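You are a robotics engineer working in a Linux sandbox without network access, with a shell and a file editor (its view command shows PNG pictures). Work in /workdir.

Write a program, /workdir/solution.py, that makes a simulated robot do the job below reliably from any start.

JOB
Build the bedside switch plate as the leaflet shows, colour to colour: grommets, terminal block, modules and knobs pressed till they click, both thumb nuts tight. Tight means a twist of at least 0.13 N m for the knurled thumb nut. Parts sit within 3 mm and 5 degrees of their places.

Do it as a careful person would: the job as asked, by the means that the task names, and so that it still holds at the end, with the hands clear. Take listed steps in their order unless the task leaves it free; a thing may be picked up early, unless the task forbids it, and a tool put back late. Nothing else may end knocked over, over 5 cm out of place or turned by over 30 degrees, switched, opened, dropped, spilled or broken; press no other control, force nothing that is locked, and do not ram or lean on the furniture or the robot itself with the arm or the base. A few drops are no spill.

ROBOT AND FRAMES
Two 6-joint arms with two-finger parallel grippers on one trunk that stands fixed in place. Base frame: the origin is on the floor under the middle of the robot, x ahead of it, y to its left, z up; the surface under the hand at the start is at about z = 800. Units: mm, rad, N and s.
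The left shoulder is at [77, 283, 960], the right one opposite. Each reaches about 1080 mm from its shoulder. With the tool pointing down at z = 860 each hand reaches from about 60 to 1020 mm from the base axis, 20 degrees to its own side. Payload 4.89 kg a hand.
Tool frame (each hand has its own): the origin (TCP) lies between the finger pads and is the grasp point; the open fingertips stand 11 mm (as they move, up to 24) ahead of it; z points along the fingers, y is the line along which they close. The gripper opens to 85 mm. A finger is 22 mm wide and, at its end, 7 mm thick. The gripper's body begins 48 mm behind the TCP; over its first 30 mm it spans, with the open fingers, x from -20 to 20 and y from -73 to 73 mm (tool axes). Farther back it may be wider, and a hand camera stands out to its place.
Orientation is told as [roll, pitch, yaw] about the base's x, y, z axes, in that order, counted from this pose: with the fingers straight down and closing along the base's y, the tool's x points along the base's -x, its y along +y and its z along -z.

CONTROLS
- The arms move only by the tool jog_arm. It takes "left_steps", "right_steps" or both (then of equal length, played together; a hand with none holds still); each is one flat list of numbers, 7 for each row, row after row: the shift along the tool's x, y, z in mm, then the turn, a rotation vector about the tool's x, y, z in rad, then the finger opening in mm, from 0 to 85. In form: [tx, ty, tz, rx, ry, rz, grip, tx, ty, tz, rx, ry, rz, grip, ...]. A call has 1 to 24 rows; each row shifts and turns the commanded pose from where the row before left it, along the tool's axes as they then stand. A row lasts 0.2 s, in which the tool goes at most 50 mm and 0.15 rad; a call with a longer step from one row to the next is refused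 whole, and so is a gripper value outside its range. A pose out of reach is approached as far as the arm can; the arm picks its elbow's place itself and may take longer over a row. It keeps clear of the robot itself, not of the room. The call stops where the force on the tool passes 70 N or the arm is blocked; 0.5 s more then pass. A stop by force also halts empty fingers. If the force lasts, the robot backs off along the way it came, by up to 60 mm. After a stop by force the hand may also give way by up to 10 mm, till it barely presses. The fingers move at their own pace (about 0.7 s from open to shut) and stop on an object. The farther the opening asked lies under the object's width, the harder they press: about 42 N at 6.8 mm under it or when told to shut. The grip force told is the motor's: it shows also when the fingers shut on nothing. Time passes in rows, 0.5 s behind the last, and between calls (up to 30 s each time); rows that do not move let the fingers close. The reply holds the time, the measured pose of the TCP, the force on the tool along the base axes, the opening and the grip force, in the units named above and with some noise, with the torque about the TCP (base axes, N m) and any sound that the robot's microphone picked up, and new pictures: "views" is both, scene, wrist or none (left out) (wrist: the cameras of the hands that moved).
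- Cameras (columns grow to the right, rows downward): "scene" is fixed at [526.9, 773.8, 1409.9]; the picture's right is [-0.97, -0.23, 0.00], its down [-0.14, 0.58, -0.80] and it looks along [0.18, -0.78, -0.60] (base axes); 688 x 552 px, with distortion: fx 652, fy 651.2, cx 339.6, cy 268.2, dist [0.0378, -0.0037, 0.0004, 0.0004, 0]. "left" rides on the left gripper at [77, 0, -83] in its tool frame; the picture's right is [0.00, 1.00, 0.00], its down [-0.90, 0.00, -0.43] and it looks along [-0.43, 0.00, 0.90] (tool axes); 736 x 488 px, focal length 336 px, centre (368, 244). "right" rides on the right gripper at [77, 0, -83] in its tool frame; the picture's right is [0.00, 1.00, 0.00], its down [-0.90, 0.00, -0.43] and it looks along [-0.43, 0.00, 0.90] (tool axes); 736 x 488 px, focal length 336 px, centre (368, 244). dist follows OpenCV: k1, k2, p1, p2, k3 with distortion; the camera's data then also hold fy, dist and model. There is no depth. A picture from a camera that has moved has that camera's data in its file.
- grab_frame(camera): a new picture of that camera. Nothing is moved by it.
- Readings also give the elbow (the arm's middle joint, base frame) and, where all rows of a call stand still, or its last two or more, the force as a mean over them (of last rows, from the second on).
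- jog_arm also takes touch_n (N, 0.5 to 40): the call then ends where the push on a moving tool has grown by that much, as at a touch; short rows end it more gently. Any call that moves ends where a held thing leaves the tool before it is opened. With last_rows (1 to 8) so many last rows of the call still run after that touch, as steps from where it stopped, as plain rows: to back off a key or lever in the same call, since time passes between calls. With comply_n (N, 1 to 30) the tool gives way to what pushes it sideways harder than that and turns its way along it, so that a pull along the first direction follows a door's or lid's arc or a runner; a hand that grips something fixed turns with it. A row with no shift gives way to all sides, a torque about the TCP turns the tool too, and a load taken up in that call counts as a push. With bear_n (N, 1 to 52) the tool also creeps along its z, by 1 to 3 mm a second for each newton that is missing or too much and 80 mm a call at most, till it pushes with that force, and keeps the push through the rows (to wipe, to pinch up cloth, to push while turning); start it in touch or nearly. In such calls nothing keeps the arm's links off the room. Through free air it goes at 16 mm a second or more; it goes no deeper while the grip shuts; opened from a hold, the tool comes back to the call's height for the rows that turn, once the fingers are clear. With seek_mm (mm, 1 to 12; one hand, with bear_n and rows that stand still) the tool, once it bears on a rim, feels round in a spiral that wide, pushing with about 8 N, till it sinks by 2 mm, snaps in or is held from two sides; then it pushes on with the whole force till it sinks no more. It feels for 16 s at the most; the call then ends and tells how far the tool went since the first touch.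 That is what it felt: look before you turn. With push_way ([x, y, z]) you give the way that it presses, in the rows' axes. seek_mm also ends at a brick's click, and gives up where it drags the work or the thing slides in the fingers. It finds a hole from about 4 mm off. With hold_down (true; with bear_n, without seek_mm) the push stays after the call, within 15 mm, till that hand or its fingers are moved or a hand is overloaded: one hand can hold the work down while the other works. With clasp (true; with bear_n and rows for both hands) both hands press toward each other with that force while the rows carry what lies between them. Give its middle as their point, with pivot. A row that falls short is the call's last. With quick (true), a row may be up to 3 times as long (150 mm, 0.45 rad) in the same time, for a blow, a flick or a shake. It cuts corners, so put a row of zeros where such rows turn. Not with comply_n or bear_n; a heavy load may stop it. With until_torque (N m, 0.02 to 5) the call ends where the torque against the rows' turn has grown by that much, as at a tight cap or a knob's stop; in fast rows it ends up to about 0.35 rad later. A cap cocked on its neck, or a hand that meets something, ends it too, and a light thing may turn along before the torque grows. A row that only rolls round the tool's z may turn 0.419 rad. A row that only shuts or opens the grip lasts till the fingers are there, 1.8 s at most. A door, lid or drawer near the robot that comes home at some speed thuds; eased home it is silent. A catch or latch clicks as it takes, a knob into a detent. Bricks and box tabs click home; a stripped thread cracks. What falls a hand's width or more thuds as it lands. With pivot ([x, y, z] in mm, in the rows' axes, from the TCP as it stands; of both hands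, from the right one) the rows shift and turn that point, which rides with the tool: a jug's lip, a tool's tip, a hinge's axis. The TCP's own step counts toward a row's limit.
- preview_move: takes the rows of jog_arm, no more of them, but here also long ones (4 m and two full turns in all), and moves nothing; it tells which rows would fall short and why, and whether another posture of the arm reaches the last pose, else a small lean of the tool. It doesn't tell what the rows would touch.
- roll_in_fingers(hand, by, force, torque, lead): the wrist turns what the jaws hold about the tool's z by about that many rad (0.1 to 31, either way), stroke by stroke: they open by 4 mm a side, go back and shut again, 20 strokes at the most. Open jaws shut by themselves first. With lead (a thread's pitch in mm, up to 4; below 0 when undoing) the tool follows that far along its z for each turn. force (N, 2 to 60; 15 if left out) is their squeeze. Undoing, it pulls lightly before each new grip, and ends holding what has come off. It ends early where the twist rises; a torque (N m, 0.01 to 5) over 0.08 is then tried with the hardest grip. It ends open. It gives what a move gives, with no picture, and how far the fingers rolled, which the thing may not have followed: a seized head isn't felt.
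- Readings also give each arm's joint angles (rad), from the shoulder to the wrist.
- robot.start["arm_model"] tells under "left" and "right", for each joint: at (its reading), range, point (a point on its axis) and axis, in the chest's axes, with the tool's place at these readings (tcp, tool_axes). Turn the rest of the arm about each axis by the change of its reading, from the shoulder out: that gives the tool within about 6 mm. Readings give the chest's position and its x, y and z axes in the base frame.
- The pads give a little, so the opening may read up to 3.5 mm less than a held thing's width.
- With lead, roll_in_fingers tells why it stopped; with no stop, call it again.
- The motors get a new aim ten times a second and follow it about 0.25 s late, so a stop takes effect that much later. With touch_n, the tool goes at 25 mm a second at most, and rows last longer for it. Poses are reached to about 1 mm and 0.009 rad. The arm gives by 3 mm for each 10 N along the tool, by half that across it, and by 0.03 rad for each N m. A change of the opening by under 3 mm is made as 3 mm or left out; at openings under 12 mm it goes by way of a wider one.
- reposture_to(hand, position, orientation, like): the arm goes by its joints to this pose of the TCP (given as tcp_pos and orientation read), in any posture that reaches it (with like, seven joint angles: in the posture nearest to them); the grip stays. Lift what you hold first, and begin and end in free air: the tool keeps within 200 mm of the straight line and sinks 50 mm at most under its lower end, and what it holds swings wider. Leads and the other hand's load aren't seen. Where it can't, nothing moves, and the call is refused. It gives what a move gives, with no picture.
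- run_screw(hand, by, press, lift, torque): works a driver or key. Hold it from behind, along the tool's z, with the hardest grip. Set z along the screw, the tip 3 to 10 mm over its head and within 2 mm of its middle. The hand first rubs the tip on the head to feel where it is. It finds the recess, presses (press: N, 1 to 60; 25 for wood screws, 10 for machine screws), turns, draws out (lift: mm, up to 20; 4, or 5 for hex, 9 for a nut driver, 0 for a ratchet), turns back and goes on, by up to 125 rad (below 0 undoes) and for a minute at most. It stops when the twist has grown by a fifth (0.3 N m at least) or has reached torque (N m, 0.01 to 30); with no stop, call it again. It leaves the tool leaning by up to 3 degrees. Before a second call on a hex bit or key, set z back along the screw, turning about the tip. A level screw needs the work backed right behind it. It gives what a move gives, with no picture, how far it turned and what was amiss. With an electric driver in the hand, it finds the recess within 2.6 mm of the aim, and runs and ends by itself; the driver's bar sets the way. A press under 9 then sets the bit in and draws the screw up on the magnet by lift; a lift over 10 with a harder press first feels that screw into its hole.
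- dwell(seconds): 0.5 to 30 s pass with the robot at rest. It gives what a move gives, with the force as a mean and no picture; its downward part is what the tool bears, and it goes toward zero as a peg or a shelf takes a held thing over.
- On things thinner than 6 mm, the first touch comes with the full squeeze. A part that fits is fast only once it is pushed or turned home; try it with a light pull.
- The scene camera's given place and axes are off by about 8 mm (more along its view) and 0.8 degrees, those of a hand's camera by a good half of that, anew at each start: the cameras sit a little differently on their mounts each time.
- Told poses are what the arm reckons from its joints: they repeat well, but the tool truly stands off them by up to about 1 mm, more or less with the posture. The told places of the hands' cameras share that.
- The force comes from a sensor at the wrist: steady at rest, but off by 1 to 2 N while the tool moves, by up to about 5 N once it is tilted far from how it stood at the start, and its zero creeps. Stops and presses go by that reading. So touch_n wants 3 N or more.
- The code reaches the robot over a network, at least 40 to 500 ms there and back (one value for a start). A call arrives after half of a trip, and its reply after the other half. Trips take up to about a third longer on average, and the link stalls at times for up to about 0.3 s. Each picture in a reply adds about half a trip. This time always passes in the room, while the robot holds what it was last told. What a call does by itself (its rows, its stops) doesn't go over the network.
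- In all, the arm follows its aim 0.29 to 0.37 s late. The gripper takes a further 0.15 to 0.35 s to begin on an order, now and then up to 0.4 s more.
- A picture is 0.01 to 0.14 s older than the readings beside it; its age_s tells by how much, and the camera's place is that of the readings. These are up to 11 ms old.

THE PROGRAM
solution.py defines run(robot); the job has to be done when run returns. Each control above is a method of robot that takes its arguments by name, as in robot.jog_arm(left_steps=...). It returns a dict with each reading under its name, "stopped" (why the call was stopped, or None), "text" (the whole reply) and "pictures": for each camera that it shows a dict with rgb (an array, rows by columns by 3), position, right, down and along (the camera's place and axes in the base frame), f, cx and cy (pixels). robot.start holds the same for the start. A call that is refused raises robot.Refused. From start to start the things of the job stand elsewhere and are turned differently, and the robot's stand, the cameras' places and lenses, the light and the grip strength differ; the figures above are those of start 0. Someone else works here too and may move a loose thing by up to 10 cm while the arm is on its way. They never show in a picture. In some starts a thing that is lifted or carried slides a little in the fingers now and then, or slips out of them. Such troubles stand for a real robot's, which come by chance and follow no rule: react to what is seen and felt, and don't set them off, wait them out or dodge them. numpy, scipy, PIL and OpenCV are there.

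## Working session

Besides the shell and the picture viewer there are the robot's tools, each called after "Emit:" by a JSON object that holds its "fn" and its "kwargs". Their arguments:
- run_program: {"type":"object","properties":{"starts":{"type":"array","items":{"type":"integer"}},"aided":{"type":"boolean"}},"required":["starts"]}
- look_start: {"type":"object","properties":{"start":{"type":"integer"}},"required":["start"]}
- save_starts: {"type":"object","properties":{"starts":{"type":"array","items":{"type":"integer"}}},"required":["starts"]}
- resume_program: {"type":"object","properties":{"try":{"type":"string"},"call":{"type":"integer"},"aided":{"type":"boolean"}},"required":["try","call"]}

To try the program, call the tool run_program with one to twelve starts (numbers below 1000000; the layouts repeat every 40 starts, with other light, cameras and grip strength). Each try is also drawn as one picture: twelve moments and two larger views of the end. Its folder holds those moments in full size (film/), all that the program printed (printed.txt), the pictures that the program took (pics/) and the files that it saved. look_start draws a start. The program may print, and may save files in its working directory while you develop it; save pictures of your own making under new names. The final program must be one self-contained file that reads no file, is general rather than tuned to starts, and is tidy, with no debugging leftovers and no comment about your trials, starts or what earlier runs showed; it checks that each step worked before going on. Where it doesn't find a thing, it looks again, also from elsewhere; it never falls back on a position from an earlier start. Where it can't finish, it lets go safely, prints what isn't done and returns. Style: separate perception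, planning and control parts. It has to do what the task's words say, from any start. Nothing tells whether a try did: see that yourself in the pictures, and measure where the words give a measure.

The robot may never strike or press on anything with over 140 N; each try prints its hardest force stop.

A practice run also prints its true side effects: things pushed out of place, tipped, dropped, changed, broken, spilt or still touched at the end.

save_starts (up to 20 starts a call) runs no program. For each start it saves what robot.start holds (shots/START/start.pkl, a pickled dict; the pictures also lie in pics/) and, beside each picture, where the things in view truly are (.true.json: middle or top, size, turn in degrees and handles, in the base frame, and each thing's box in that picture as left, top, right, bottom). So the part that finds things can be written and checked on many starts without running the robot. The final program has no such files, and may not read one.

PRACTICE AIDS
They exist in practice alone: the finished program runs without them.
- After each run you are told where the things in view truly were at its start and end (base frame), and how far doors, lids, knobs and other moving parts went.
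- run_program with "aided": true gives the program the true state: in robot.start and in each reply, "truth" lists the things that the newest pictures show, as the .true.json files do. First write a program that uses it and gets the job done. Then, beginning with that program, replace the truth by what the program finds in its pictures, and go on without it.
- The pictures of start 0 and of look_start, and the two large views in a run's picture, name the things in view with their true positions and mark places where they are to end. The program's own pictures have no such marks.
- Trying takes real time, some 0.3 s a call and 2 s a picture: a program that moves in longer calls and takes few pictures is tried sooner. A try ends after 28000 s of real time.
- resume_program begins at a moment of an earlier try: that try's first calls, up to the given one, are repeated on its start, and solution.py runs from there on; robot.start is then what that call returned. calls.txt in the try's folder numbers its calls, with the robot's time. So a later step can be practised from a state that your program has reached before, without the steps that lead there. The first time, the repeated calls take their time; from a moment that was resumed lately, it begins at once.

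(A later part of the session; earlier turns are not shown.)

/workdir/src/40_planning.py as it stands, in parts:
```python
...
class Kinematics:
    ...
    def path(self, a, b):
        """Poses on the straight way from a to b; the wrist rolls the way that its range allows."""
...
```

Emit:
{"fn": "run_program", "kwargs": {"starts": [28000,28002,28003,28005,28007,28010,28012,28013,28016,28017,28018,28019]}}

```text
start 28000: the program ran to its end; ended at 1305 s after 577 calls; force stops 0; side effects: none; picture: runs/049_start28000/film.png
truly, at the start (base frame, mm): grey grid frame middle [730.0, 315.0, 816.0], turned -90.0 degrees; brass faceplate middle [825.0, 315.0, 824.0], turned -90.0 degrees; rubber cable grommet middle [660.0, 245.0, 820.0], turned -90.0 degrees; rubber cable grommet middle [670.0, 329.0, 820.0], turned -89.0 degrees; earth terminal block middle [659.0, 377.0, 819.0], turned -91.0 degrees; rocker switch module middle [774.0, -259.0, 824.0], turned 103.0 degrees; red dimmer module middle [856.0, 21.0, 824.0], turned 155.0 degrees; blue dimmer module middle [656.0, 4.0, 824.0], turned -54.0 degrees; charger module middle [759.0, -91.0, 824.0], turned -164.0 degrees; knurled thumb nut middle [604.0, -63.0, 809.0], turned 90.0 degrees; red dimmer knob middle [657.0, -113.0, 820.0], turned 7.0 degrees; knurled thumb nut middle [645.0, -213.0, 819.0], turned -135.0 degrees; blue dimmer knob middle [673.0, -255.0, 820.0], turned -131.0 degrees; drill driver chuck middle [837.0, 510.0, 1007.0], turned to -0.0 degrees (shut 0.0, open 360.0); glue gun switch middle [750.0, -520.0, 949.0], turned to -8.0 degrees (shut -8.0, open 8.0); glue gun trigger middle [741.0, -505.0, 885.0], slid to -0.0 (shut 0.0, open 12.0)
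truly, at the end (base frame, mm): brass faceplate middle [749.0, 90.0, 870.0], turned -90.0 degrees; rocker switch module middle [748.0, 132.0, 867.0], turned 91.0 degrees; red dimmer module middle [748.0, 104.0, 873.0], turned 90.0 degrees; blue dimmer module middle [748.0, 76.0, 873.0], turned -89.0 degrees; charger module middle [748.0, 48.0, 867.0], turned -89.0 degrees; knurled thumb nut middle [749.0, 158.0, 889.0], turned -174.0 degrees; red dimmer knob middle [748.0, 104.0, 892.0], turned -55.0 degrees; knurled thumb nut middle [749.0, 22.0, 889.0], turned 138.0 degrees; blue dimmer knob middle [748.0, 76.0, 892.0], turned -48.0 degrees; glue gun switch middle [750.0, -520.0, 949.0], turned to -8.0 degrees (shut -8.0, open 8.0); socket tester middle [700.0, -693.0, 940.0], turned 180.0 degrees; glue gun trigger middle [741.0, -505.0, 885.0], slid to -0.0 (shut 0.0, open 12.0)
truly, parts that move: drill driver chuck turns from 0 (shut) to 360 (open) degrees: -0 at the start, -0 to -0 on the way, -0 at the end; glue gun switch turns from -8 (shut) to 8 (open) degrees: -8 at the start, -8 to -8 on the way, -8 at the end; glue gun trigger slides from 0 (shut) to 12 (open) mm: -0 at the start, -0 to -0 on the way, -0 at the end; drill driver trigger slides from 0 (shut) to 8 (open) mm: -0 at the start, -0 to -0 on the way, -0 at the end; drill driver battery release button slides from 0 (shut) to 4 (open) mm: -0 at the start, -0 to -0 on the way, -0 at the end; drill driver direction switch slides from 0 (shut) to 8 (open) mm: 0 at the start, 0 to 0 on the way, 0 at the end; arbor press ram slides from 0 (shut) to 40 (open) mm: -0 at the start, -0 to -0 on the way, -0 at the end; fluted dowel slides from 0 (shut) to 25 (open) mm: 0 at the start, 0 to 0 on the way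, 0 at the end
The switch plate is built.

start 28002: the program ran to its end; ended at 1359 s after 620 calls; force stops 0; side effects: none; picture: runs/049_start28002/film.png
truly, at the start (base frame, mm): grey grid frame middle [680.0, 265.0, 816.0], turned -90.0 degrees; brass faceplate middle [775.0, 265.0, 824.0], turned -90.0 degrees; rubber cable grommet middle [610.0, 195.0, 820.0], turned -90.0 degrees; rubber cable grommet middle [610.0, 245.0, 820.0], turned -90.0 degrees; earth terminal block middle [628.0, 307.0, 819.0], turned -113.0 degrees; rocker switch module middle [702.0, -330.0, 820.0], turned -101.0 degrees; red dimmer module middle [837.0, -91.0, 824.0], turned 178.0 degrees; blue dimmer module middle [584.0, -85.0, 824.0], turned 140.0 degrees; charger module middle [732.0, -114.0, 824.0], turned -13.0 degrees; knurled thumb nut middle [794.0, -302.0, 819.0], turned 150.0 degrees; red dimmer knob middle [678.0, -228.0, 820.0], turned -84.0 degrees; knurled thumb nut middle [594.0, -298.0, 819.0], turned -59.0 degrees; blue dimmer knob middle [637.0, -173.0, 820.0], turned 29.0 degrees; drill driver chuck middle [787.0, 460.0, 1007.0], turned to -0.0 degrees (shut 0.0, open 360.0); drill driver trigger middle [882.0, 460.0, 959.0], slid to -0.0 (shut 0.0, open 8.0); drill driver direction switch middle [912.0, 456.0, 974.0], slid to 0.0 (shut 0.0, open 8.0)
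truly, at the end (base frame, mm): brass faceplate middle [701.0, 40.0, 870.0], turned -90.0 degrees; rocker switch module middle [701.0, 82.0, 867.0], turned 90.0 degrees; red dimmer module middle [701.0, 54.0, 873.0], turned 90.0 degrees; blue dimmer module middle [701.0, 26.0, 873.0], turned 90.0 degrees; charger module middle [701.0, -2.0, 867.0], turned -90.0 degrees; knurled thumb nut middle [700.0, -27.0, 889.0], turned 58.0 degrees; red dimmer knob middle [701.0, 54.0, 892.0], turned 8.0 degrees; knurled thumb nut middle [701.0, 109.0, 889.0], turned -115.0 degrees; blue dimmer knob middle [701.0, 26.0, 892.0], turned 103.0 degrees; glue gun switch middle [700.0, -570.0, 949.0], turned to -8.0 degrees (shut -8.0, open 8.0); glue gun trigger middle [691.0, -555.0, 885.0], slid to -0.0 (shut 0.0, open 12.0); glue gun middle [686.0, -546.0, 873.0], turned -150.0 degrees; drill driver chuck middle [787.0, 460.0, 1007.0], turned to -0.0 degrees (shut 0.0, open 360.0)
truly, parts that move: drill driver chuck turns from 0 (shut) to 360 (open) degrees: -0 at the start, -0 to -0 on the way, -0 at the end; drill driver trigger slides from 0 (shut) to 8 (open) mm: -0 at the start, -0 to -0 on the way, -0 at the end; drill driver direction switch slides from 0 (shut) to 8 (open) mm: 0 at the start, 0 to 0 on the way, 0 at the end; glue gun switch turns from -8 (shut) to 8 (open) degrees: -8 at the start, -8 to -8 on the way, -8 at the end; drill driver battery release button slides from 0 (shut) to 4 (open) mm: -0 at the start, -0 to -0 on the way, -0 at the end; arbor press ram slides from 0 (shut) to 40 (open) mm: -0 at the start, -0 to -0 on the way, -0 at the end; fluted dowel slides from 0 (shut) to 25 (open) mm: 0 at the start, 0 to 0 on the way, 0 at the end; glue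 gun trigger slides from 0 (shut) to 12 (open) mm: -0 at the start, -0 to -0 on the way, -0 at the end
The switch plate is built.

start 28003: the program ran to its end; ended at 1353 s after 538 calls; force stops 0; side effects: none; picture: runs/049_start28003/film.png
truly, at the start (base frame, mm): grey grid frame middle [730.0, 215.0, 816.0], turned -90.0 degrees; brass faceplate middle [828.0, 240.0, 824.0], turned 92.0 degrees; rubber cable grommet middle [656.0, 197.0, 820.0], turned -103.0 degrees; rubber cable grommet middle [668.0, 80.0, 820.0], turned -29.0 degrees; earth terminal block middle [660.0, 255.0, 819.0], turned -90.0 degrees; rocker switch module middle [872.0, -266.0, 824.0], turned -80.0 degrees; red dimmer module middle [849.0, 57.0, 824.0], turned -118.0 degrees; blue dimmer module middle [832.0, -320.0, 824.0], turned -100.0 degrees; charger module middle [852.0, -171.0, 824.0], turned 57.0 degrees; knurled thumb nut middle [754.0, -260.0, 819.0], turned 83.0 degrees; red dimmer knob middle [680.0, -235.0, 820.0], turned -110.0 degrees; knurled thumb nut middle [647.0, -312.0, 819.0], turned -107.0 degrees; blue dimmer knob middle [585.0, -245.0, 808.0], turned -23.0 degrees; drill driver chuck middle [837.0, 410.0, 1007.0], turned to -0.0 degrees (shut 0.0, open 360.0); glue gun switch middle [750.0, -620.0, 949.0], turned to -8.0 degrees (shut -8.0, open 8.0); glue gun trigger middle [741.0, -605.0, 885.0], slid to -0.0 (shut 0.0, open 12.0)
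truly, at the end (base frame, mm): brass faceplate middle [752.0, -10.0, 870.0], turned 90.0 degrees; rocker switch module middle [752.0, 32.0, 867.0], turned -89.0 degrees; red dimmer module middle [752.0, 4.0, 873.0], turned -90.0 degrees; blue dimmer module middle [752.0, -24.0, 873.0], turned -89.0 degrees; charger module middle [752.0, -52.0, 867.0], turned 91.0 degrees; knurled thumb nut middle [751.0, 57.0, 889.0], turned 152.0 degrees; red dimmer knob middle [752.0, 4.0, 892.0], turned -43.0 degrees; knurled thumb nut middle [751.0, -79.0, 889.0], turned -92.0 degrees; blue dimmer knob middle [752.0, -24.0, 892.0], turned 72.0 degrees; glue gun switch middle [750.0, -620.0, 949.0], turned to -8.0 degrees (shut -8.0, open 8.0)
truly, parts that move: drill driver chuck turns from 0 (shut) to 360 (open) degrees: -0 at the start, -0 to -0 on the way, -0 at the end; glue gun switch turns from -8 (shut) to 8 (open) degrees: -8 at the start, -8 to -8 on the way, -8 at the end; glue gun trigger slides from 0 (shut) to 12 (open) mm: -0 at the start, -0 to -0 on the way, -0 at the end; laser level switch turns from -8 (shut) to 8 (open) degrees: -8 at the start, -8 to -8 on the way, -8 at the end; drill driver battery release button slides from 0 (shut) to 4 (open) mm: -0 at the start, -0 to -0 on the way, -0 at the end; arbor press ram slides from 0 (shut) to 40 (open) mm: -0 at the start, -0 to -0 on the way, -0 at the end; fluted dowel slides from 0 (shut) to 25 (open) mm: 0 at the start, 0 to 0 on the way, 0 at the end
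The switch plate is built.

start 28005: the program ran to its end; ended at 1392 s after 600 calls; force stops 0; side effects: none; picture: runs/049_start28005/film.png
truly, at the start (base frame, mm): grey grid frame middle [730.0, 215.0, 816.0], turned -90.0 degrees; brass faceplate middle [823.0, 197.0, 824.0], turned 67.0 degrees; rubber cable grommet middle [666.0, -38.0, 820.0], turned 164.0 degrees; rubber cable grommet middle [655.0, 143.0, 820.0], turned 97.0 degrees; earth terminal block middle [660.0, 255.0, 819.0], turned -90.0 degrees; rocker switch module middle [813.0, -382.0, 819.0], turned -103.0 degrees; red dimmer module middle [851.0, -7.0, 824.0], turned 76.0 degrees; blue dimmer module middle [877.0, -223.0, 824.0], turned -158.0 degrees; charger module middle [871.0, -72.0, 824.0], turned -138.0 degrees; knurled thumb nut middle [807.0, -307.0, 819.0], turned -15.0 degrees; red dimmer knob middle [588.0, -289.0, 808.0], turned -133.0 degrees; knurled thumb nut middle [713.0, -304.0, 819.0], turned -125.0 degrees; blue dimmer knob middle [706.0, -356.0, 820.0], turned 36.0 degrees; drill driver chuck middle [837.0, 410.0, 1007.0], turned to -0.0 degrees (shut 0.0, open 360.0); drill driver trigger middle [932.0, 410.0, 959.0], slid to -0.0 (shut 0.0, open 8.0); mounted steel back box middle [750.0, -10.0, 851.0], turned -90.0 degrees
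truly, at the end (base frame, mm): brass faceplate middle [752.0, -10.0, 870.0], turned 90.0 degrees; rocker switch module middle [751.0, 32.0, 867.0], turned 91.0 degrees; red dimmer module middle [751.0, 4.0, 873.0], turned 90.0 degrees; blue dimmer module middle [751.0, -24.0, 873.0], turned 90.0 degrees; charger module middle [751.0, -52.0, 867.0], turned -90.0 degrees; knurled thumb nut middle [751.0, -77.0, 889.0], turned 17.0 degrees; red dimmer knob middle [751.0, 4.0, 892.0], turned -46.0 degrees; knurled thumb nut middle [751.0, 59.0, 889.0], turned -70.0 degrees; blue dimmer knob middle [751.0, -24.0, 892.0], turned -45.0 degrees; glue gun switch middle [750.0, -620.0, 949.0], turned to -8.0 degrees (shut -8.0, open 8.0)
truly, parts that move: drill driver chuck turns from 0 (shut) to 360 (open) degrees: -0 at the start, -0 to -0 on the way, -0 at the end; drill driver trigger slides from 0 (shut) to 8 (open) mm: -0 at the start, -0 to -0 on the way, -0 at the end; glue gun switch turns from -8 (shut) to 8 (open) degrees: -8 at the start, -8 to -8 on the way, -8 at the end; drill driver direction switch slides from 0 (shut) to 8 (open) mm: 0 at the start, 0 to 0 on the way, 0 at the end; drill driver battery release button slides from 0 (shut) to 4 (open) mm: -0 at the start, -0 to -0 on the way, -0 at the end; arbor press ram slides from 0 (shut) to 40 (open) mm: -0 at the start, -0 to -0 on the way, -0 at the end; fluted dowel slides from 0 (shut) to 25 (open) mm: 0 at the start, 0 to 0 on the way, 0 at the end; glue gun trigger slides from 0 (shut) to 12 (open) mm: -0 at the start, -0 to -0 on the way, -0 at the end
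Trouble with the red dimmer: the part is no longer where it was.
The switch plate is built.

start 28007: the program ran to its end; ended at 1303 s after 593 calls; force stops 0; side effects: none; picture: runs/049_start28007/film.png
truly, at the start (base frame, mm): grey grid frame middle [787.0, 186.0, 816.0], turned 99.0 degrees; brass faceplate middle [875.0, 215.0, 824.0], turned -90.0 degrees; rubber cable grommet middle [723.0, -77.0, 820.0], turned 95.0 degrees; rubber cable grommet middle [701.0, 135.0, 820.0], turned 177.0 degrees; earth terminal block middle [710.0, 255.0, 819.0], turned -90.0 degrees; rocker switch module middle [824.0, -367.0, 824.0], turned -164.0 degrees; red dimmer module middle [922.0, -147.0, 824.0], turned 42.0 degrees; blue dimmer module middle [936.0, -281.0, 824.0], turned 157.0 degrees; charger module middle [901.0, -9.0, 824.0], turned 94.0 degrees; knurled thumb nut middle [903.0, -230.0, 819.0], turned 93.0 degrees; red dimmer knob middle [718.0, -339.0, 820.0], turned 21.0 degrees; knurled thumb nut middle [745.0, -217.0, 819.0], turned 154.0 degrees; blue dimmer knob middle [671.0, -203.0, 820.0], turned -30.0 degrees; glue gun trigger middle [791.0, -604.0, 885.0], slid to -0.0 (shut 0.0, open 12.0); drill driver chuck middle [887.0, 410.0, 1007.0], turned to -0.0 degrees (shut 0.0, open 360.0); glue gun middle [786.0, -596.0, 873.0], turned -150.0 degrees
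truly, at the end (base frame, mm): brass faceplate middle [799.0, -10.0, 870.0], turned -90.0 degrees; rocker switch module middle [799.0, 31.0, 867.0], turned 89.0 degrees; red dimmer module middle [799.0, 3.0, 873.0], turned 90.0 degrees; blue dimmer module middle [798.0, -25.0, 873.0], turned 90.0 degrees; charger module middle [798.0, -53.0, 867.0], turned 90.0 degrees; knurled thumb nut middle [799.0, -79.0, 889.0], turned 147.0 degrees; red dimmer knob middle [799.0, 3.0, 892.0], turned -71.0 degrees; knurled thumb nut middle [799.0, 57.0, 889.0], turned 53.0 degrees; blue dimmer knob middle [798.0, -25.0, 892.0], turned 51.0 degrees
truly, parts that move: glue gun trigger slides from 0 (shut) to 12 (open) mm: -0 at the start, -0 to -0 on the way, -0 at the end; drill driver chuck turns from 0 (shut) to 360 (open) degrees: -0 at the start, -0 to -0 on the way, -0 at the end; drill driver trigger slides from 0 (shut) to 8 (open) mm: -0 at the start, -0 to -0 on the way, -0 at the end; drill driver direction switch slides from 0 (shut) to 8 (open) mm: 0 at the start, 0 to 0 on the way, 0 at the end; arbor press ram slides from 0 (shut) to 40 (open) mm: -0 at the start, -0 to -0 on the way, -0 at the end; fluted dowel slides from 0 (shut) to 25 (open) mm: 0 at the start, 0 to 0 on the way, 0 at the end; drill driver battery release button slides from 0 (shut) to 4 (open) mm: -0 at the start, -0 to -0 on the way, -0 at the end
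Trouble with the grommet: the part is no longer where it was.
The switch plate is built.

start 28010: the program ran to its end; ended at 1347 s after 574 calls; force stops 0; side effects: none; picture: runs/049_start28010/film.png
truly, at the start (base frame, mm): grey grid frame middle [780.0, 365.0, 816.0], turned -90.0 degrees; brass faceplate middle [875.0, 365.0, 824.0], turned -90.0 degrees; rubber cable grommet middle [729.0, 275.0, 820.0], turned -100.0 degrees; rubber cable grommet middle [717.0, 101.0, 820.0], turned 56.0 degrees; earth terminal block middle [710.0, 405.0, 819.0], turned -90.0 degrees; rocker switch module middle [904.0, -88.0, 824.0], turned -172.0 degrees; red dimmer module middle [893.0, 72.0, 824.0], turned -108.0 degrees; blue dimmer module middle [816.0, -204.0, 824.0], turned -140.0 degrees; charger module middle [904.0, 2.0, 824.0], turned -62.0 degrees; knurled thumb nut middle [709.0, 59.0, 819.0], turned -74.0 degrees; red dimmer knob middle [787.0, -128.0, 820.0], turned -130.0 degrees; knurled thumb nut middle [729.0, -178.0, 819.0], turned -62.0 degrees; blue dimmer knob middle [712.0, -61.0, 820.0], turned 76.0 degrees; glue gun switch middle [800.0, -470.0, 949.0], turned to -8.0 degrees (shut -8.0, open 8.0); glue gun trigger middle [791.0, -455.0, 885.0], slid to -0.0 (shut 0.0, open 12.0); glue gun middle [786.0, -446.0, 873.0], turned -150.0 degrees
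truly, at the end (base frame, mm): brass faceplate middle [801.0, 139.0, 870.0], turned -90.0 degrees; rocker switch module middle [801.0, 182.0, 867.0], turned 91.0 degrees; red dimmer module middle [801.0, 154.0, 873.0], turned -89.0 degrees; blue dimmer module middle [800.0, 126.0, 873.0], turned 91.0 degrees; charger module middle [800.0, 98.0, 867.0], turned -90.0 degrees; knurled thumb nut middle [801.0, 207.0, 889.0], turned -167.0 degrees; red dimmer knob middle [801.0, 154.0, 892.0], turned -178.0 degrees; knurled thumb nut middle [801.0, 71.0, 889.0], turned -142.0 degrees; blue dimmer knob middle [800.0, 126.0, 892.0], turned 14.0 degrees; socket tester middle [750.0, -643.0, 940.0], turned 180.0 degrees
truly, parts that move: glue gun switch turns from -8 (shut) to 8 (open) degrees: -8 at the start, -8 to -8 on the way, -8 at the end; glue gun trigger slides from 0 (shut) to 12 (open) mm: -0 at the start, -0 to -0 on the way, -0 at the end; drill driver chuck turns from 0 (shut) to 360 (open) degrees: -0 at the start, -0 to -0 on the way, -0 at the end; drill driver battery release button slides from 0 (shut) to 4 (open) mm: -0 at the start, -0 to -0 on the way, -0 at the end; arbor press ram slides from 0 (shut) to 40 (open) mm: -0 at the start, -0 to -0 on the way, -0 at the end; fluted dowel slides from 0 (shut) to 25 (open) mm: 0 at the start, 0 to 0 on the way, 0 at the end
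The switch plate is built.

start 28012: the program ran to its end; ended at 1376 s after 565 calls; force stops 0; side effects: none; picture: runs/049_start28012/film.png
truly, at the start (base frame, mm): grey grid frame middle [780.0, 315.0, 816.0], turned -90.0 degrees; brass faceplate middle [875.0, 315.0, 824.0], turned -90.0 degrees; rubber cable grommet middle [714.0, 178.0, 820.0], turned 129.0 degrees; rubber cable grommet middle [702.0, 81.0, 820.0], turned 178.0 degrees; earth terminal block middle [710.0, 355.0, 819.0], turned -90.0 degrees; rocker switch module middle [880.0, -263.0, 824.0], turned -9.0 degrees; red dimmer module middle [899.0, 37.0, 824.0], turned 15.0 degrees; blue dimmer module middle [831.0, -158.0, 824.0], turned 32.0 degrees; charger module middle [829.0, -67.0, 824.0], turned -109.0 degrees; knurled thumb nut middle [748.0, -72.0, 819.0], turned 119.0 degrees; red dimmer knob middle [656.0, -184.0, 808.0], turned -67.0 degrees; knurled thumb nut middle [688.0, -230.0, 819.0], turned 44.0 degrees; blue dimmer knob middle [714.0, -139.0, 820.0], turned 68.0 degrees; mounted steel back box middle [800.0, 90.0, 851.0], turned -90.0 degrees
truly, at the end (base frame, mm): brass faceplate middle [801.0, 90.0, 870.0], turned -90.0 degrees; rocker switch module middle [802.0, 132.0, 867.0], turned 90.0 degrees; red dimmer module middle [801.0, 104.0, 873.0], turned 90.0 degrees; blue dimmer module middle [801.0, 76.0, 873.0], turned 90.0 degrees; charger module middle [801.0, 48.0, 867.0], turned -90.0 degrees; knurled thumb nut middle [801.0, 159.0, 889.0], turned 25.0 degrees; red dimmer knob middle [801.0, 104.0, 892.0], turned -151.0 degrees; knurled thumb nut middle [801.0, 23.0, 889.0], turned -28.0 degrees; blue dimmer knob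 middle [801.0, 76.0, 892.0], turned 7.0 degrees
truly, parts that move: drill driver chuck turns from 0 (shut) to 360 (open) degrees: -0 at the start, -0 to -0 on the way, -0 at the end; drill driver battery release button slides from 0 (shut) to 4 (open) mm: -0 at the start, -0 to -0 on the way, -0 at the end; arbor press ram slides from 0 (shut) to 40 (open) mm: -0 at the start, -0 to -0 on the way, -0 at the end; fluted dowel slides from 0 (shut) to 25 (open) mm: 0 at the start, 0 to 0 on the way, 0 at the end; glue gun trigger slides from 0 (shut) to 12 (open) mm: -0 at the start, -0 to -0 on the way, -0 at the end; laser level switch turns from -8 (shut) to 8 (open) degrees: -8 at the start, -8 to -8 on the way, -8 at the end
The switch plate is built.

start 28013: the program ran to its end; ended at 1637 s after 650 calls; force stops 0; side effects: none; picture: runs/049_start28013/film.png
truly, at the start (base frame, mm): grey grid frame middle [830.0, 265.0, 816.0], turned -90.0 degrees; brass faceplate middle [925.0, 265.0, 824.0], turned -90.0 degrees; rubber cable grommet middle [760.0, 111.0, 820.0], turned -172.0 degrees; rubber cable grommet middle [761.0, 263.0, 820.0], turned -52.0 degrees; earth terminal block middle [760.0, 305.0, 819.0], turned -90.0 degrees; rocker switch module middle [908.0, -316.0, 824.0], turned 157.0 degrees; red dimmer module middle [944.0, -90.0, 824.0], turned 176.0 degrees; blue dimmer module middle [973.0, -305.0, 824.0], turned 34.0 degrees; charger module middle [952.0, 11.0, 824.0], turned 133.0 degrees; knurled thumb nut middle [757.0, -70.0, 819.0], turned 82.0 degrees; red dimmer knob middle [784.0, -291.0, 820.0], turned 28.0 degrees; knurled thumb nut middle [834.0, -263.0, 819.0], turned 15.0 degrees; blue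 dimmer knob middle [772.0, -247.0, 820.0], turned -135.0 degrees; glue gun switch middle [850.0, -570.0, 949.0], turned to -8.0 degrees (shut -8.0, open 8.0); glue gun trigger middle [841.0, -555.0, 885.0], slid to -0.0 (shut 0.0, open 12.0); glue gun middle [836.0, -546.0, 873.0], turned -150.0 degrees
truly, at the end (base frame, mm): brass faceplate middle [851.0, 38.0, 870.0], turned 90.0 degrees; rocker switch module middle [852.0, 81.0, 867.0], turned 90.0 degrees; red dimmer module middle [852.0, 53.0, 873.0], turned 90.0 degrees; blue dimmer module middle [852.0, 24.0, 873.0], turned 90.0 degrees; charger module middle [852.0, -3.0, 867.0], turned -89.0 degrees; knurled thumb nut middle [851.0, 107.0, 889.0], turned -55.0 degrees; red dimmer knob middle [852.0, 53.0, 892.0], turned 52.0 degrees; knurled thumb nut middle [851.0, -29.0, 889.0], turned 84.0 degrees; blue dimmer knob middle [852.0, 24.0, 892.0], turned -46.0 degrees
truly, parts that move: glue gun switch turns from -8 (shut) to 8 (open) degrees: -8 at the start, -8 to -8 on the way, -8 at the end; glue gun trigger slides from 0 (shut) to 12 (open) mm: -0 at the start, -0 to -0 on the way, -0 at the end; drill driver chuck turns from 0 (shut) to 360 (open) degrees: -0 at the start, -0 to -0 on the way, -0 at the end; drill driver battery release button slides from 0 (shut) to 4 (open) mm: -0 at the start, -0 to -0 on the way, -0 at the end; arbor press ram slides from 0 (shut) to 40 (open) mm: -0 at the start, -0 to -0 on the way, -0 at the end; fluted dowel slides from 0 (shut) to 25 (open) mm: 0 at the start, 0 to 0 on the way, 0 at the end; laser level switch turns from -8 (shut) to 8 (open) degrees: -8 at the start, -8 to -8 on the way, -8 at the end
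Trouble with the grommet: the fingers missed the part.
The switch plate is built.

start 28016: the program ran to its end; ended at 1605 s after 584 calls; force stops 0; side effects: none; picture: runs/049_start28016/film.png
truly, at the start (base frame, mm): grey grid frame middle [680.0, 215.0, 816.0], turned -90.0 degrees; brass faceplate middle [775.0, 215.0, 824.0], turned -90.0 degrees; rubber cable grommet middle [618.0, -49.0, 820.0], turned -65.0 degrees; rubber cable grommet middle [620.0, 104.0, 820.0], turned -165.0 degrees; earth terminal block middle [599.0, 196.0, 819.0], turned -119.0 degrees; rocker switch module middle [596.0, -153.0, 824.0], turned 42.0 degrees; red dimmer module middle [797.0, -188.0, 824.0], turned 125.0 degrees; blue dimmer module middle [770.0, -295.0, 834.0], turned -90.0 degrees; charger module middle [788.0, -93.0, 824.0], turned -38.0 degrees; knurled thumb nut middle [761.0, -336.0, 819.0], turned -128.0 degrees; red dimmer knob middle [575.0, -237.0, 820.0], turned 38.0 degrees; knurled thumb nut middle [647.0, -360.0, 819.0], turned 147.0 degrees; blue dimmer knob middle [555.0, -299.0, 811.0], turned -88.0 degrees; drill driver chuck middle [787.0, 410.0, 1007.0], turned to -0.0 degrees (shut 0.0, open 360.0); glue gun switch middle [700.0, -620.0, 949.0], turned to -8.0 degrees (shut -8.0, open 8.0); mounted steel back box middle [700.0, -10.0, 851.0], turned -90.0 degrees
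truly, at the end (base frame, mm): brass faceplate middle [700.0, -11.0, 870.0], turned -90.0 degrees; rocker switch module middle [701.0, 31.0, 867.0], turned 90.0 degrees; red dimmer module middle [700.0, 3.0, 873.0], turned 90.0 degrees; blue dimmer module middle [700.0, -25.0, 873.0], turned -90.0 degrees; charger module middle [700.0, -53.0, 867.0], turned 90.0 degrees; knurled thumb nut middle [700.0, 57.0, 889.0], turned 134.0 degrees; red dimmer knob middle [700.0, 3.0, 892.0], turned 111.0 degrees; knurled thumb nut middle [700.0, -79.0, 889.0], turned -144.0 degrees; blue dimmer knob middle [700.0, -25.0, 892.0], turned -27.0 degrees; glue gun switch middle [700.0, -620.0, 949.0], turned to -8.0 degrees (shut -8.0, open 8.0); glue gun trigger middle [691.0, -605.0, 885.0], slid to -0.0 (shut 0.0, open 12.0); drill driver chuck middle [787.0, 410.0, 1007.0], turned to -0.0 degrees (shut 0.0, open 360.0); glue gun middle [686.0, -596.0, 873.0], turned -150.0 degrees; socket tester middle [650.0, -793.0, 940.0], turned 180.0 degrees
truly, parts that move: drill driver chuck turns from 0 (shut) to 360 (open) degrees: -0 at the start, -0 to -0 on the way, -0 at the end; glue gun switch turns from -8 (shut) to 8 (open) degrees: -8 at the start, -8 to -8 on the way, -8 at the end; drill driver trigger slides from 0 (shut) to 8 (open) mm: -0 at the start, -0 to -0 on the way, -0 at the end; drill driver direction switch slides from 0 (shut) to 8 (open) mm: 0 at the start, 0 to 0 on the way, 0 at the end; drill driver battery release button slides from 0 (shut) to 4 (open) mm: -0 at the start, -0 to -0 on the way, -0 at the end; fluted dowel slides from 0 (shut) to 25 (open) mm: 0 at the start, 0 to 0 on the way, 0 at the end; arbor press ram slides from 0 (shut) to 40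 (open) mm: -0 at the start, -0 to -0 on the way, -0 at the end; glue gun trigger slides from 0 (shut) to 12 (open) mm: -0 at the start, -0 to -0 on the way, -0 at the end
Trouble with the charger: the part is no longer where it was.
The switch plate is built.

start 28017: the program ran to its end; ended at 1232 s after 538 calls; force stops 0; side effects: none; picture: runs/049_start28017/film.png
truly, at the start (base frame, mm): grey grid frame middle [680.0, 265.0, 816.0], turned -90.0 degrees; brass faceplate middle [775.0, 265.0, 824.0], turned -90.0 degrees; rubber cable grommet middle [620.0, 114.0, 820.0], turned -12.0 degrees; rubber cable grommet middle [610.0, 245.0, 820.0], turned -90.0 degrees; earth terminal block middle [635.0, 296.0, 819.0], turned 86.0 degrees; rocker switch module middle [612.0, -66.0, 824.0], turned -2.0 degrees; red dimmer module middle [690.0, -125.0, 834.0], turned -90.0 degrees; blue dimmer module middle [814.0, -341.0, 813.0], turned -81.0 degrees; charger module middle [770.0, -103.0, 824.0], turned -21.0 degrees; knurled thumb nut middle [750.0, -292.0, 819.0], turned 160.0 degrees; red dimmer knob middle [668.0, -340.0, 808.0], turned -6.0 degrees; knurled thumb nut middle [648.0, -181.0, 819.0], turned -150.0 degrees; blue dimmer knob middle [645.0, -278.0, 820.0], turned 20.0 degrees; glue gun switch middle [700.0, -570.0, 949.0], turned to -8.0 degrees (shut -8.0, open 8.0); glue gun trigger middle [691.0, -555.0, 885.0], slid to -0.0 (shut 0.0, open 12.0); arbor press ram middle [925.0, -280.0, 990.0], slid to -0.0 (shut 0.0, open 40.0)
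truly, at the end (base frame, mm): brass faceplate middle [699.0, 38.0, 870.0], turned -90.0 degrees; rocker switch module middle [699.0, 80.0, 867.0], turned -90.0 degrees; red dimmer module middle [699.0, 52.0, 873.0], turned -90.0 degrees; blue dimmer module middle [699.0, 24.0, 873.0], turned 90.0 degrees; charger module middle [699.0, -4.0, 867.0], turned -90.0 degrees; knurled thumb nut middle [700.0, -29.0, 889.0], turned -139.0 degrees; red dimmer knob middle [699.0, 52.0, 892.0], turned -15.0 degrees; knurled thumb nut middle [700.0, 107.0, 889.0], turned 140.0 degrees; blue dimmer knob middle [699.0, 24.0, 892.0], turned -59.0 degrees; glue gun switch middle [700.0, -570.0, 949.0], turned to -8.0 degrees (shut -8.0, open 8.0); glue gun trigger middle [691.0, -555.0, 885.0], slid to -0.0 (shut 0.0, open 12.0); socket tester middle [650.0, -743.0, 940.0], turned 180.0 degrees; glue gun middle [686.0, -546.0, 873.0], turned -150.0 degrees
truly, parts that move: glue gun switch turns from -8 (shut) to 8 (open) degrees: -8 at the start, -8 to -8 on the way, -8 at the end; glue gun trigger slides from 0 (shut) to 12 (open) mm: -0 at the start, -0 to -0 on the way, -0 at the end; arbor press ram slides from 0 (shut) to 40 (open) mm: -0 at the start, -0 to -0 on the way, -0 at the end; drill driver chuck turns from 0 (shut) to 360 (open) degrees: -0 at the start, -0 to -0 on the way, -0 at the end; drill driver battery release button slides from 0 (shut) to 4 (open) mm: -0 at the start, -0 to -0 on the way, -0 at the end; fluted dowel slides from 0 (shut) to 25 (open) mm: 0 at the start, 0 to 0 on the way, 0 at the end
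Trouble with the grommet: the part is no longer where it was.
The switch plate is built.

start 28018: the program ran to its end; ended at 1531 s after 624 calls; force stops 0; side effects: none; picture: runs/049_start28018/film.png
truly, at the start (base frame, mm): grey grid frame middle [830.0, 215.0, 816.0], turned -90.0 degrees; brass faceplate middle [925.0, 215.0, 824.0], turned -90.0 degrees; rubber cable grommet middle [776.0, 195.0, 820.0], turned 38.0 degrees; rubber cable grommet middle [760.0, 110.0, 820.0], turned 6.0 degrees; earth terminal block middle [760.0, 255.0, 819.0], turned -90.0 degrees; rocker switch module middle [731.0, -122.0, 824.0], turned 19.0 degrees; red dimmer module middle [952.0, -25.0, 824.0], turned -12.0 degrees; blue dimmer module middle [925.0, -345.0, 824.0], turned 157.0 degrees; charger module middle [899.0, -188.0, 824.0], turned -148.0 degrees; knurled thumb nut middle [877.0, -284.0, 819.0], turned -168.0 degrees; red dimmer knob middle [770.0, -264.0, 820.0], turned -43.0 degrees; knurled thumb nut middle [721.0, -263.0, 819.0], turned 59.0 degrees; blue dimmer knob middle [815.0, -333.0, 820.0], turned 103.0 degrees
truly, at the end (base frame, mm): brass faceplate middle [849.0, -8.0, 870.0], turned 90.0 degrees; rocker switch module middle [849.0, 34.0, 867.0], turned 90.0 degrees; red dimmer module middle [849.0, 6.0, 873.0], turned -90.0 degrees; blue dimmer module middle [849.0, -22.0, 873.0], turned 90.0 degrees; charger module middle [849.0, -50.0, 867.0], turned -90.0 degrees; knurled thumb nut middle [850.0, 59.0, 889.0], turned 168.0 degrees; red dimmer knob middle [849.0, 6.0, 892.0], turned 52.0 degrees; knurled thumb nut middle [850.0, -77.0, 889.0], turned -42.0 degrees; blue dimmer knob middle [849.0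, -22.0, 892.0], turned 20.0 degrees
truly, parts that move: drill driver chuck turns from 0 (shut) to 360 (open) degrees: -0 at the start, -0 to -0 on the way, -0 at the end; drill driver trigger slides from 0 (shut) to 8 (open) mm: -0 at the start, -0 to -0 on the way, -0 at the end; drill driver battery release button slides from 0 (shut) to 4 (open) mm: -0 at the start, -0 to -0 on the way, -0 at the end; arbor press ram slides from 0 (shut) to 40 (open) mm: -0 at the start, -0 to -0 on the way, -0 at the end; fluted dowel slides from 0 (shut) to 25 (open) mm: 0 at the start, 0 to 0 on the way, 0 at the end; glue gun trigger slides from 0 (shut) to 12 (open) mm: -0 at the start, -0 to -0 on the way, -0 at the end
The switch plate is built.

start 28019: the program ran to its end; ended at 1355 s after 539 calls; force stops 0; side effects: none; picture: runs/049_start28019/film.png
truly, at the start (base frame, mm): grey grid frame middle [677.0, 335.0, 816.0], turned -96.0 degrees; brass faceplate middle [817.0, 387.0, 824.0], turned -92.0 degrees; rubber cable grommet middle [610.0, 295.0, 820.0], turned -90.0 degrees; rubber cable grommet middle [617.0, 235.0, 820.0], turned 98.0 degrees; earth terminal block middle [610.0, 405.0, 819.0], turned -90.0 degrees; rocker switch module middle [802.0, -188.0, 824.0], turned 13.0 degrees; red dimmer module middle [816.0, 116.0, 824.0], turned -52.0 degrees; blue dimmer module middle [719.0, -201.0, 824.0], turned -77.0 degrees; charger module middle [807.0, 186.0, 824.0], turned 138.0 degrees; knurled thumb nut middle [742.0, -162.0, 819.0], turned 20.0 degrees; red dimmer knob middle [613.0, -209.0, 820.0], turned -104.0 degrees; knurled thumb nut middle [586.0, -87.0, 819.0], turned 24.0 degrees; blue dimmer knob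 middle [541.0, -141.0, 808.0], turned -74.0 degrees; mounted steel back box middle [700.0, 140.0, 851.0], turned -90.0 degrees; switch kit board middle [710.0, 140.0, 810.0], turned -90.0 degrees; drill driver chuck middle [787.0, 560.0, 1007.0], turned to -0.0 degrees (shut 0.0, open 360.0)
truly, at the end (base frame, mm): brass faceplate middle [699.0, 140.0, 870.0], turned -90.0 degrees; rocker switch module middle [699.0, 183.0, 867.0], turned 91.0 degrees; red dimmer module middle [699.0, 155.0, 873.0], turned 90.0 degrees; blue dimmer module middle [699.0, 127.0, 873.0], turned -89.0 degrees; charger module middle [699.0, 99.0, 867.0], turned 90.0 degrees; knurled thumb nut middle [699.0, 73.0, 889.0], turned -47.0 degrees; red dimmer knob middle [699.0, 155.0, 892.0], turned -153.0 degrees; knurled thumb nut middle [699.0, 209.0, 889.0], turned -52.0 degrees; blue dimmer knob middle [699.0, 127.0, 892.0], turned -140.0 degrees; socket tester middle [650.0, -643.0, 940.0], turned -180.0 degrees; glue gun switch middle [700.0, -470.0, 949.0], turned to -8.0 degrees (shut -8.0, open 8.0); glue gun trigger middle [691.0, -454.0, 885.0], slid to -0.0 (shut 0.0, open 12.0); glue gun middle [686.0, -446.0, 873.0], turned -150.0 degrees; glue stick middle [746.0, -549.0, 925.0], turned -150.0 degrees; drill driver chuck middle [787.0, 560.0, 1007.0], turned to -0.0 degrees (shut 0.0, open 360.0)
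truly, parts that move: drill driver chuck turns from 0 (shut) to 360 (open) degrees: -0 at the start, -0 to -0 on the way, -0 at the end; glue gun switch turns from -8 (shut) to 8 (open) degrees: -8 at the start, -8 to -8 on the way, -8 at the end; glue gun trigger slides from 0 (shut) to 12 (open) mm: -0 at the start, -0 to -0 on the way, -0 at the end; laser level switch turns from -8 (shut) to 8 (open) degrees: -8 at the start, -8 to -8 on the way, -8 at the end; drill driver battery release button slides from 0 (shut) to 4 (open) mm: -0 at the start, -0 to -0 on the way, -0 at the end; arbor press ram slides from 0 (shut) to 40 (open) mm: -0 at the start, -0 to -0 on the way, -0 at the end; fluted dowel slides from 0 (shut) to 25 (open) mm: 0 at the start, 0 to 0 on the way, 0 at the end; arbor press lever turns from 0 (shut) to 100 (open) degrees: -0 at the start, -0 to -0 on the way, -0 at the end
The switch plate is built.
```

```bash
cd /workdir; md5sum solution.py; wc -l solution.py; ls runs | tail -15; grep -n -i -E "truth|open\(|pickle|imwrite|\.save\(" solution.py | head; ls runs/049*/ | head -30
```

```text
6140300954b6ba2d571cb54c96eb5782  solution.py
2163 solution.py
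048_start27029
048_start27031
048_start27037
049_start28000
049_start28002
049_start28003
049_start28005
049_start28007
049_start28010
049_start28012
049_start28013
049_start28016
049_start28017
049_start28018
049_start28019
runs/049_start28000/:
calls.txt
film
film.png
pics
printed.txt
solution.py

runs/049_start28002/:
calls.txt
film
film.png
pics
printed.txt
solution.py

runs/049_start28003/:
calls.txt
film
film.png
pics
printed.txt
solution.py

runs/049_start28005/:
calls.txt
film
film.png
pics
printed.txt
```

```bash
cd /workdir; ls runs/049_start28000/pics | tail -6; cat runs/049_start28000/printed.txt | tail -20; python3 - <<'E'
import glob,os
from PIL import Image, ImageDraw
ds=sorted(glob.glob('runs/049_start*'))
ims=[]
for d in ds:
    p=sorted(glob.glob(d+'/pics/*.png'))[-1]
    im=Image.open(p).convert('RGB')
    ImageDraw.Draw(im).text((5,5),d[-5:]+' '+os.path.basename(p),fill=(255,255,0))
    ims.append(im)
w,h=ims[0].size
for k in range(2):
    S=Image.new('RGB',(w*3,h*2))
    for i,im in enumerate(ims[k*6:k*6+6]):
        S.paste(im.resize((w,h)),((i%3)*w,(i//3)*h))
    S.save(f'/tmp/sheet049_{k}.png')
E
```

```text
619_right.json
619_right.png
628_right.json
628_right.png
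630_right.json
630_right.png
The switch plate is built.
```

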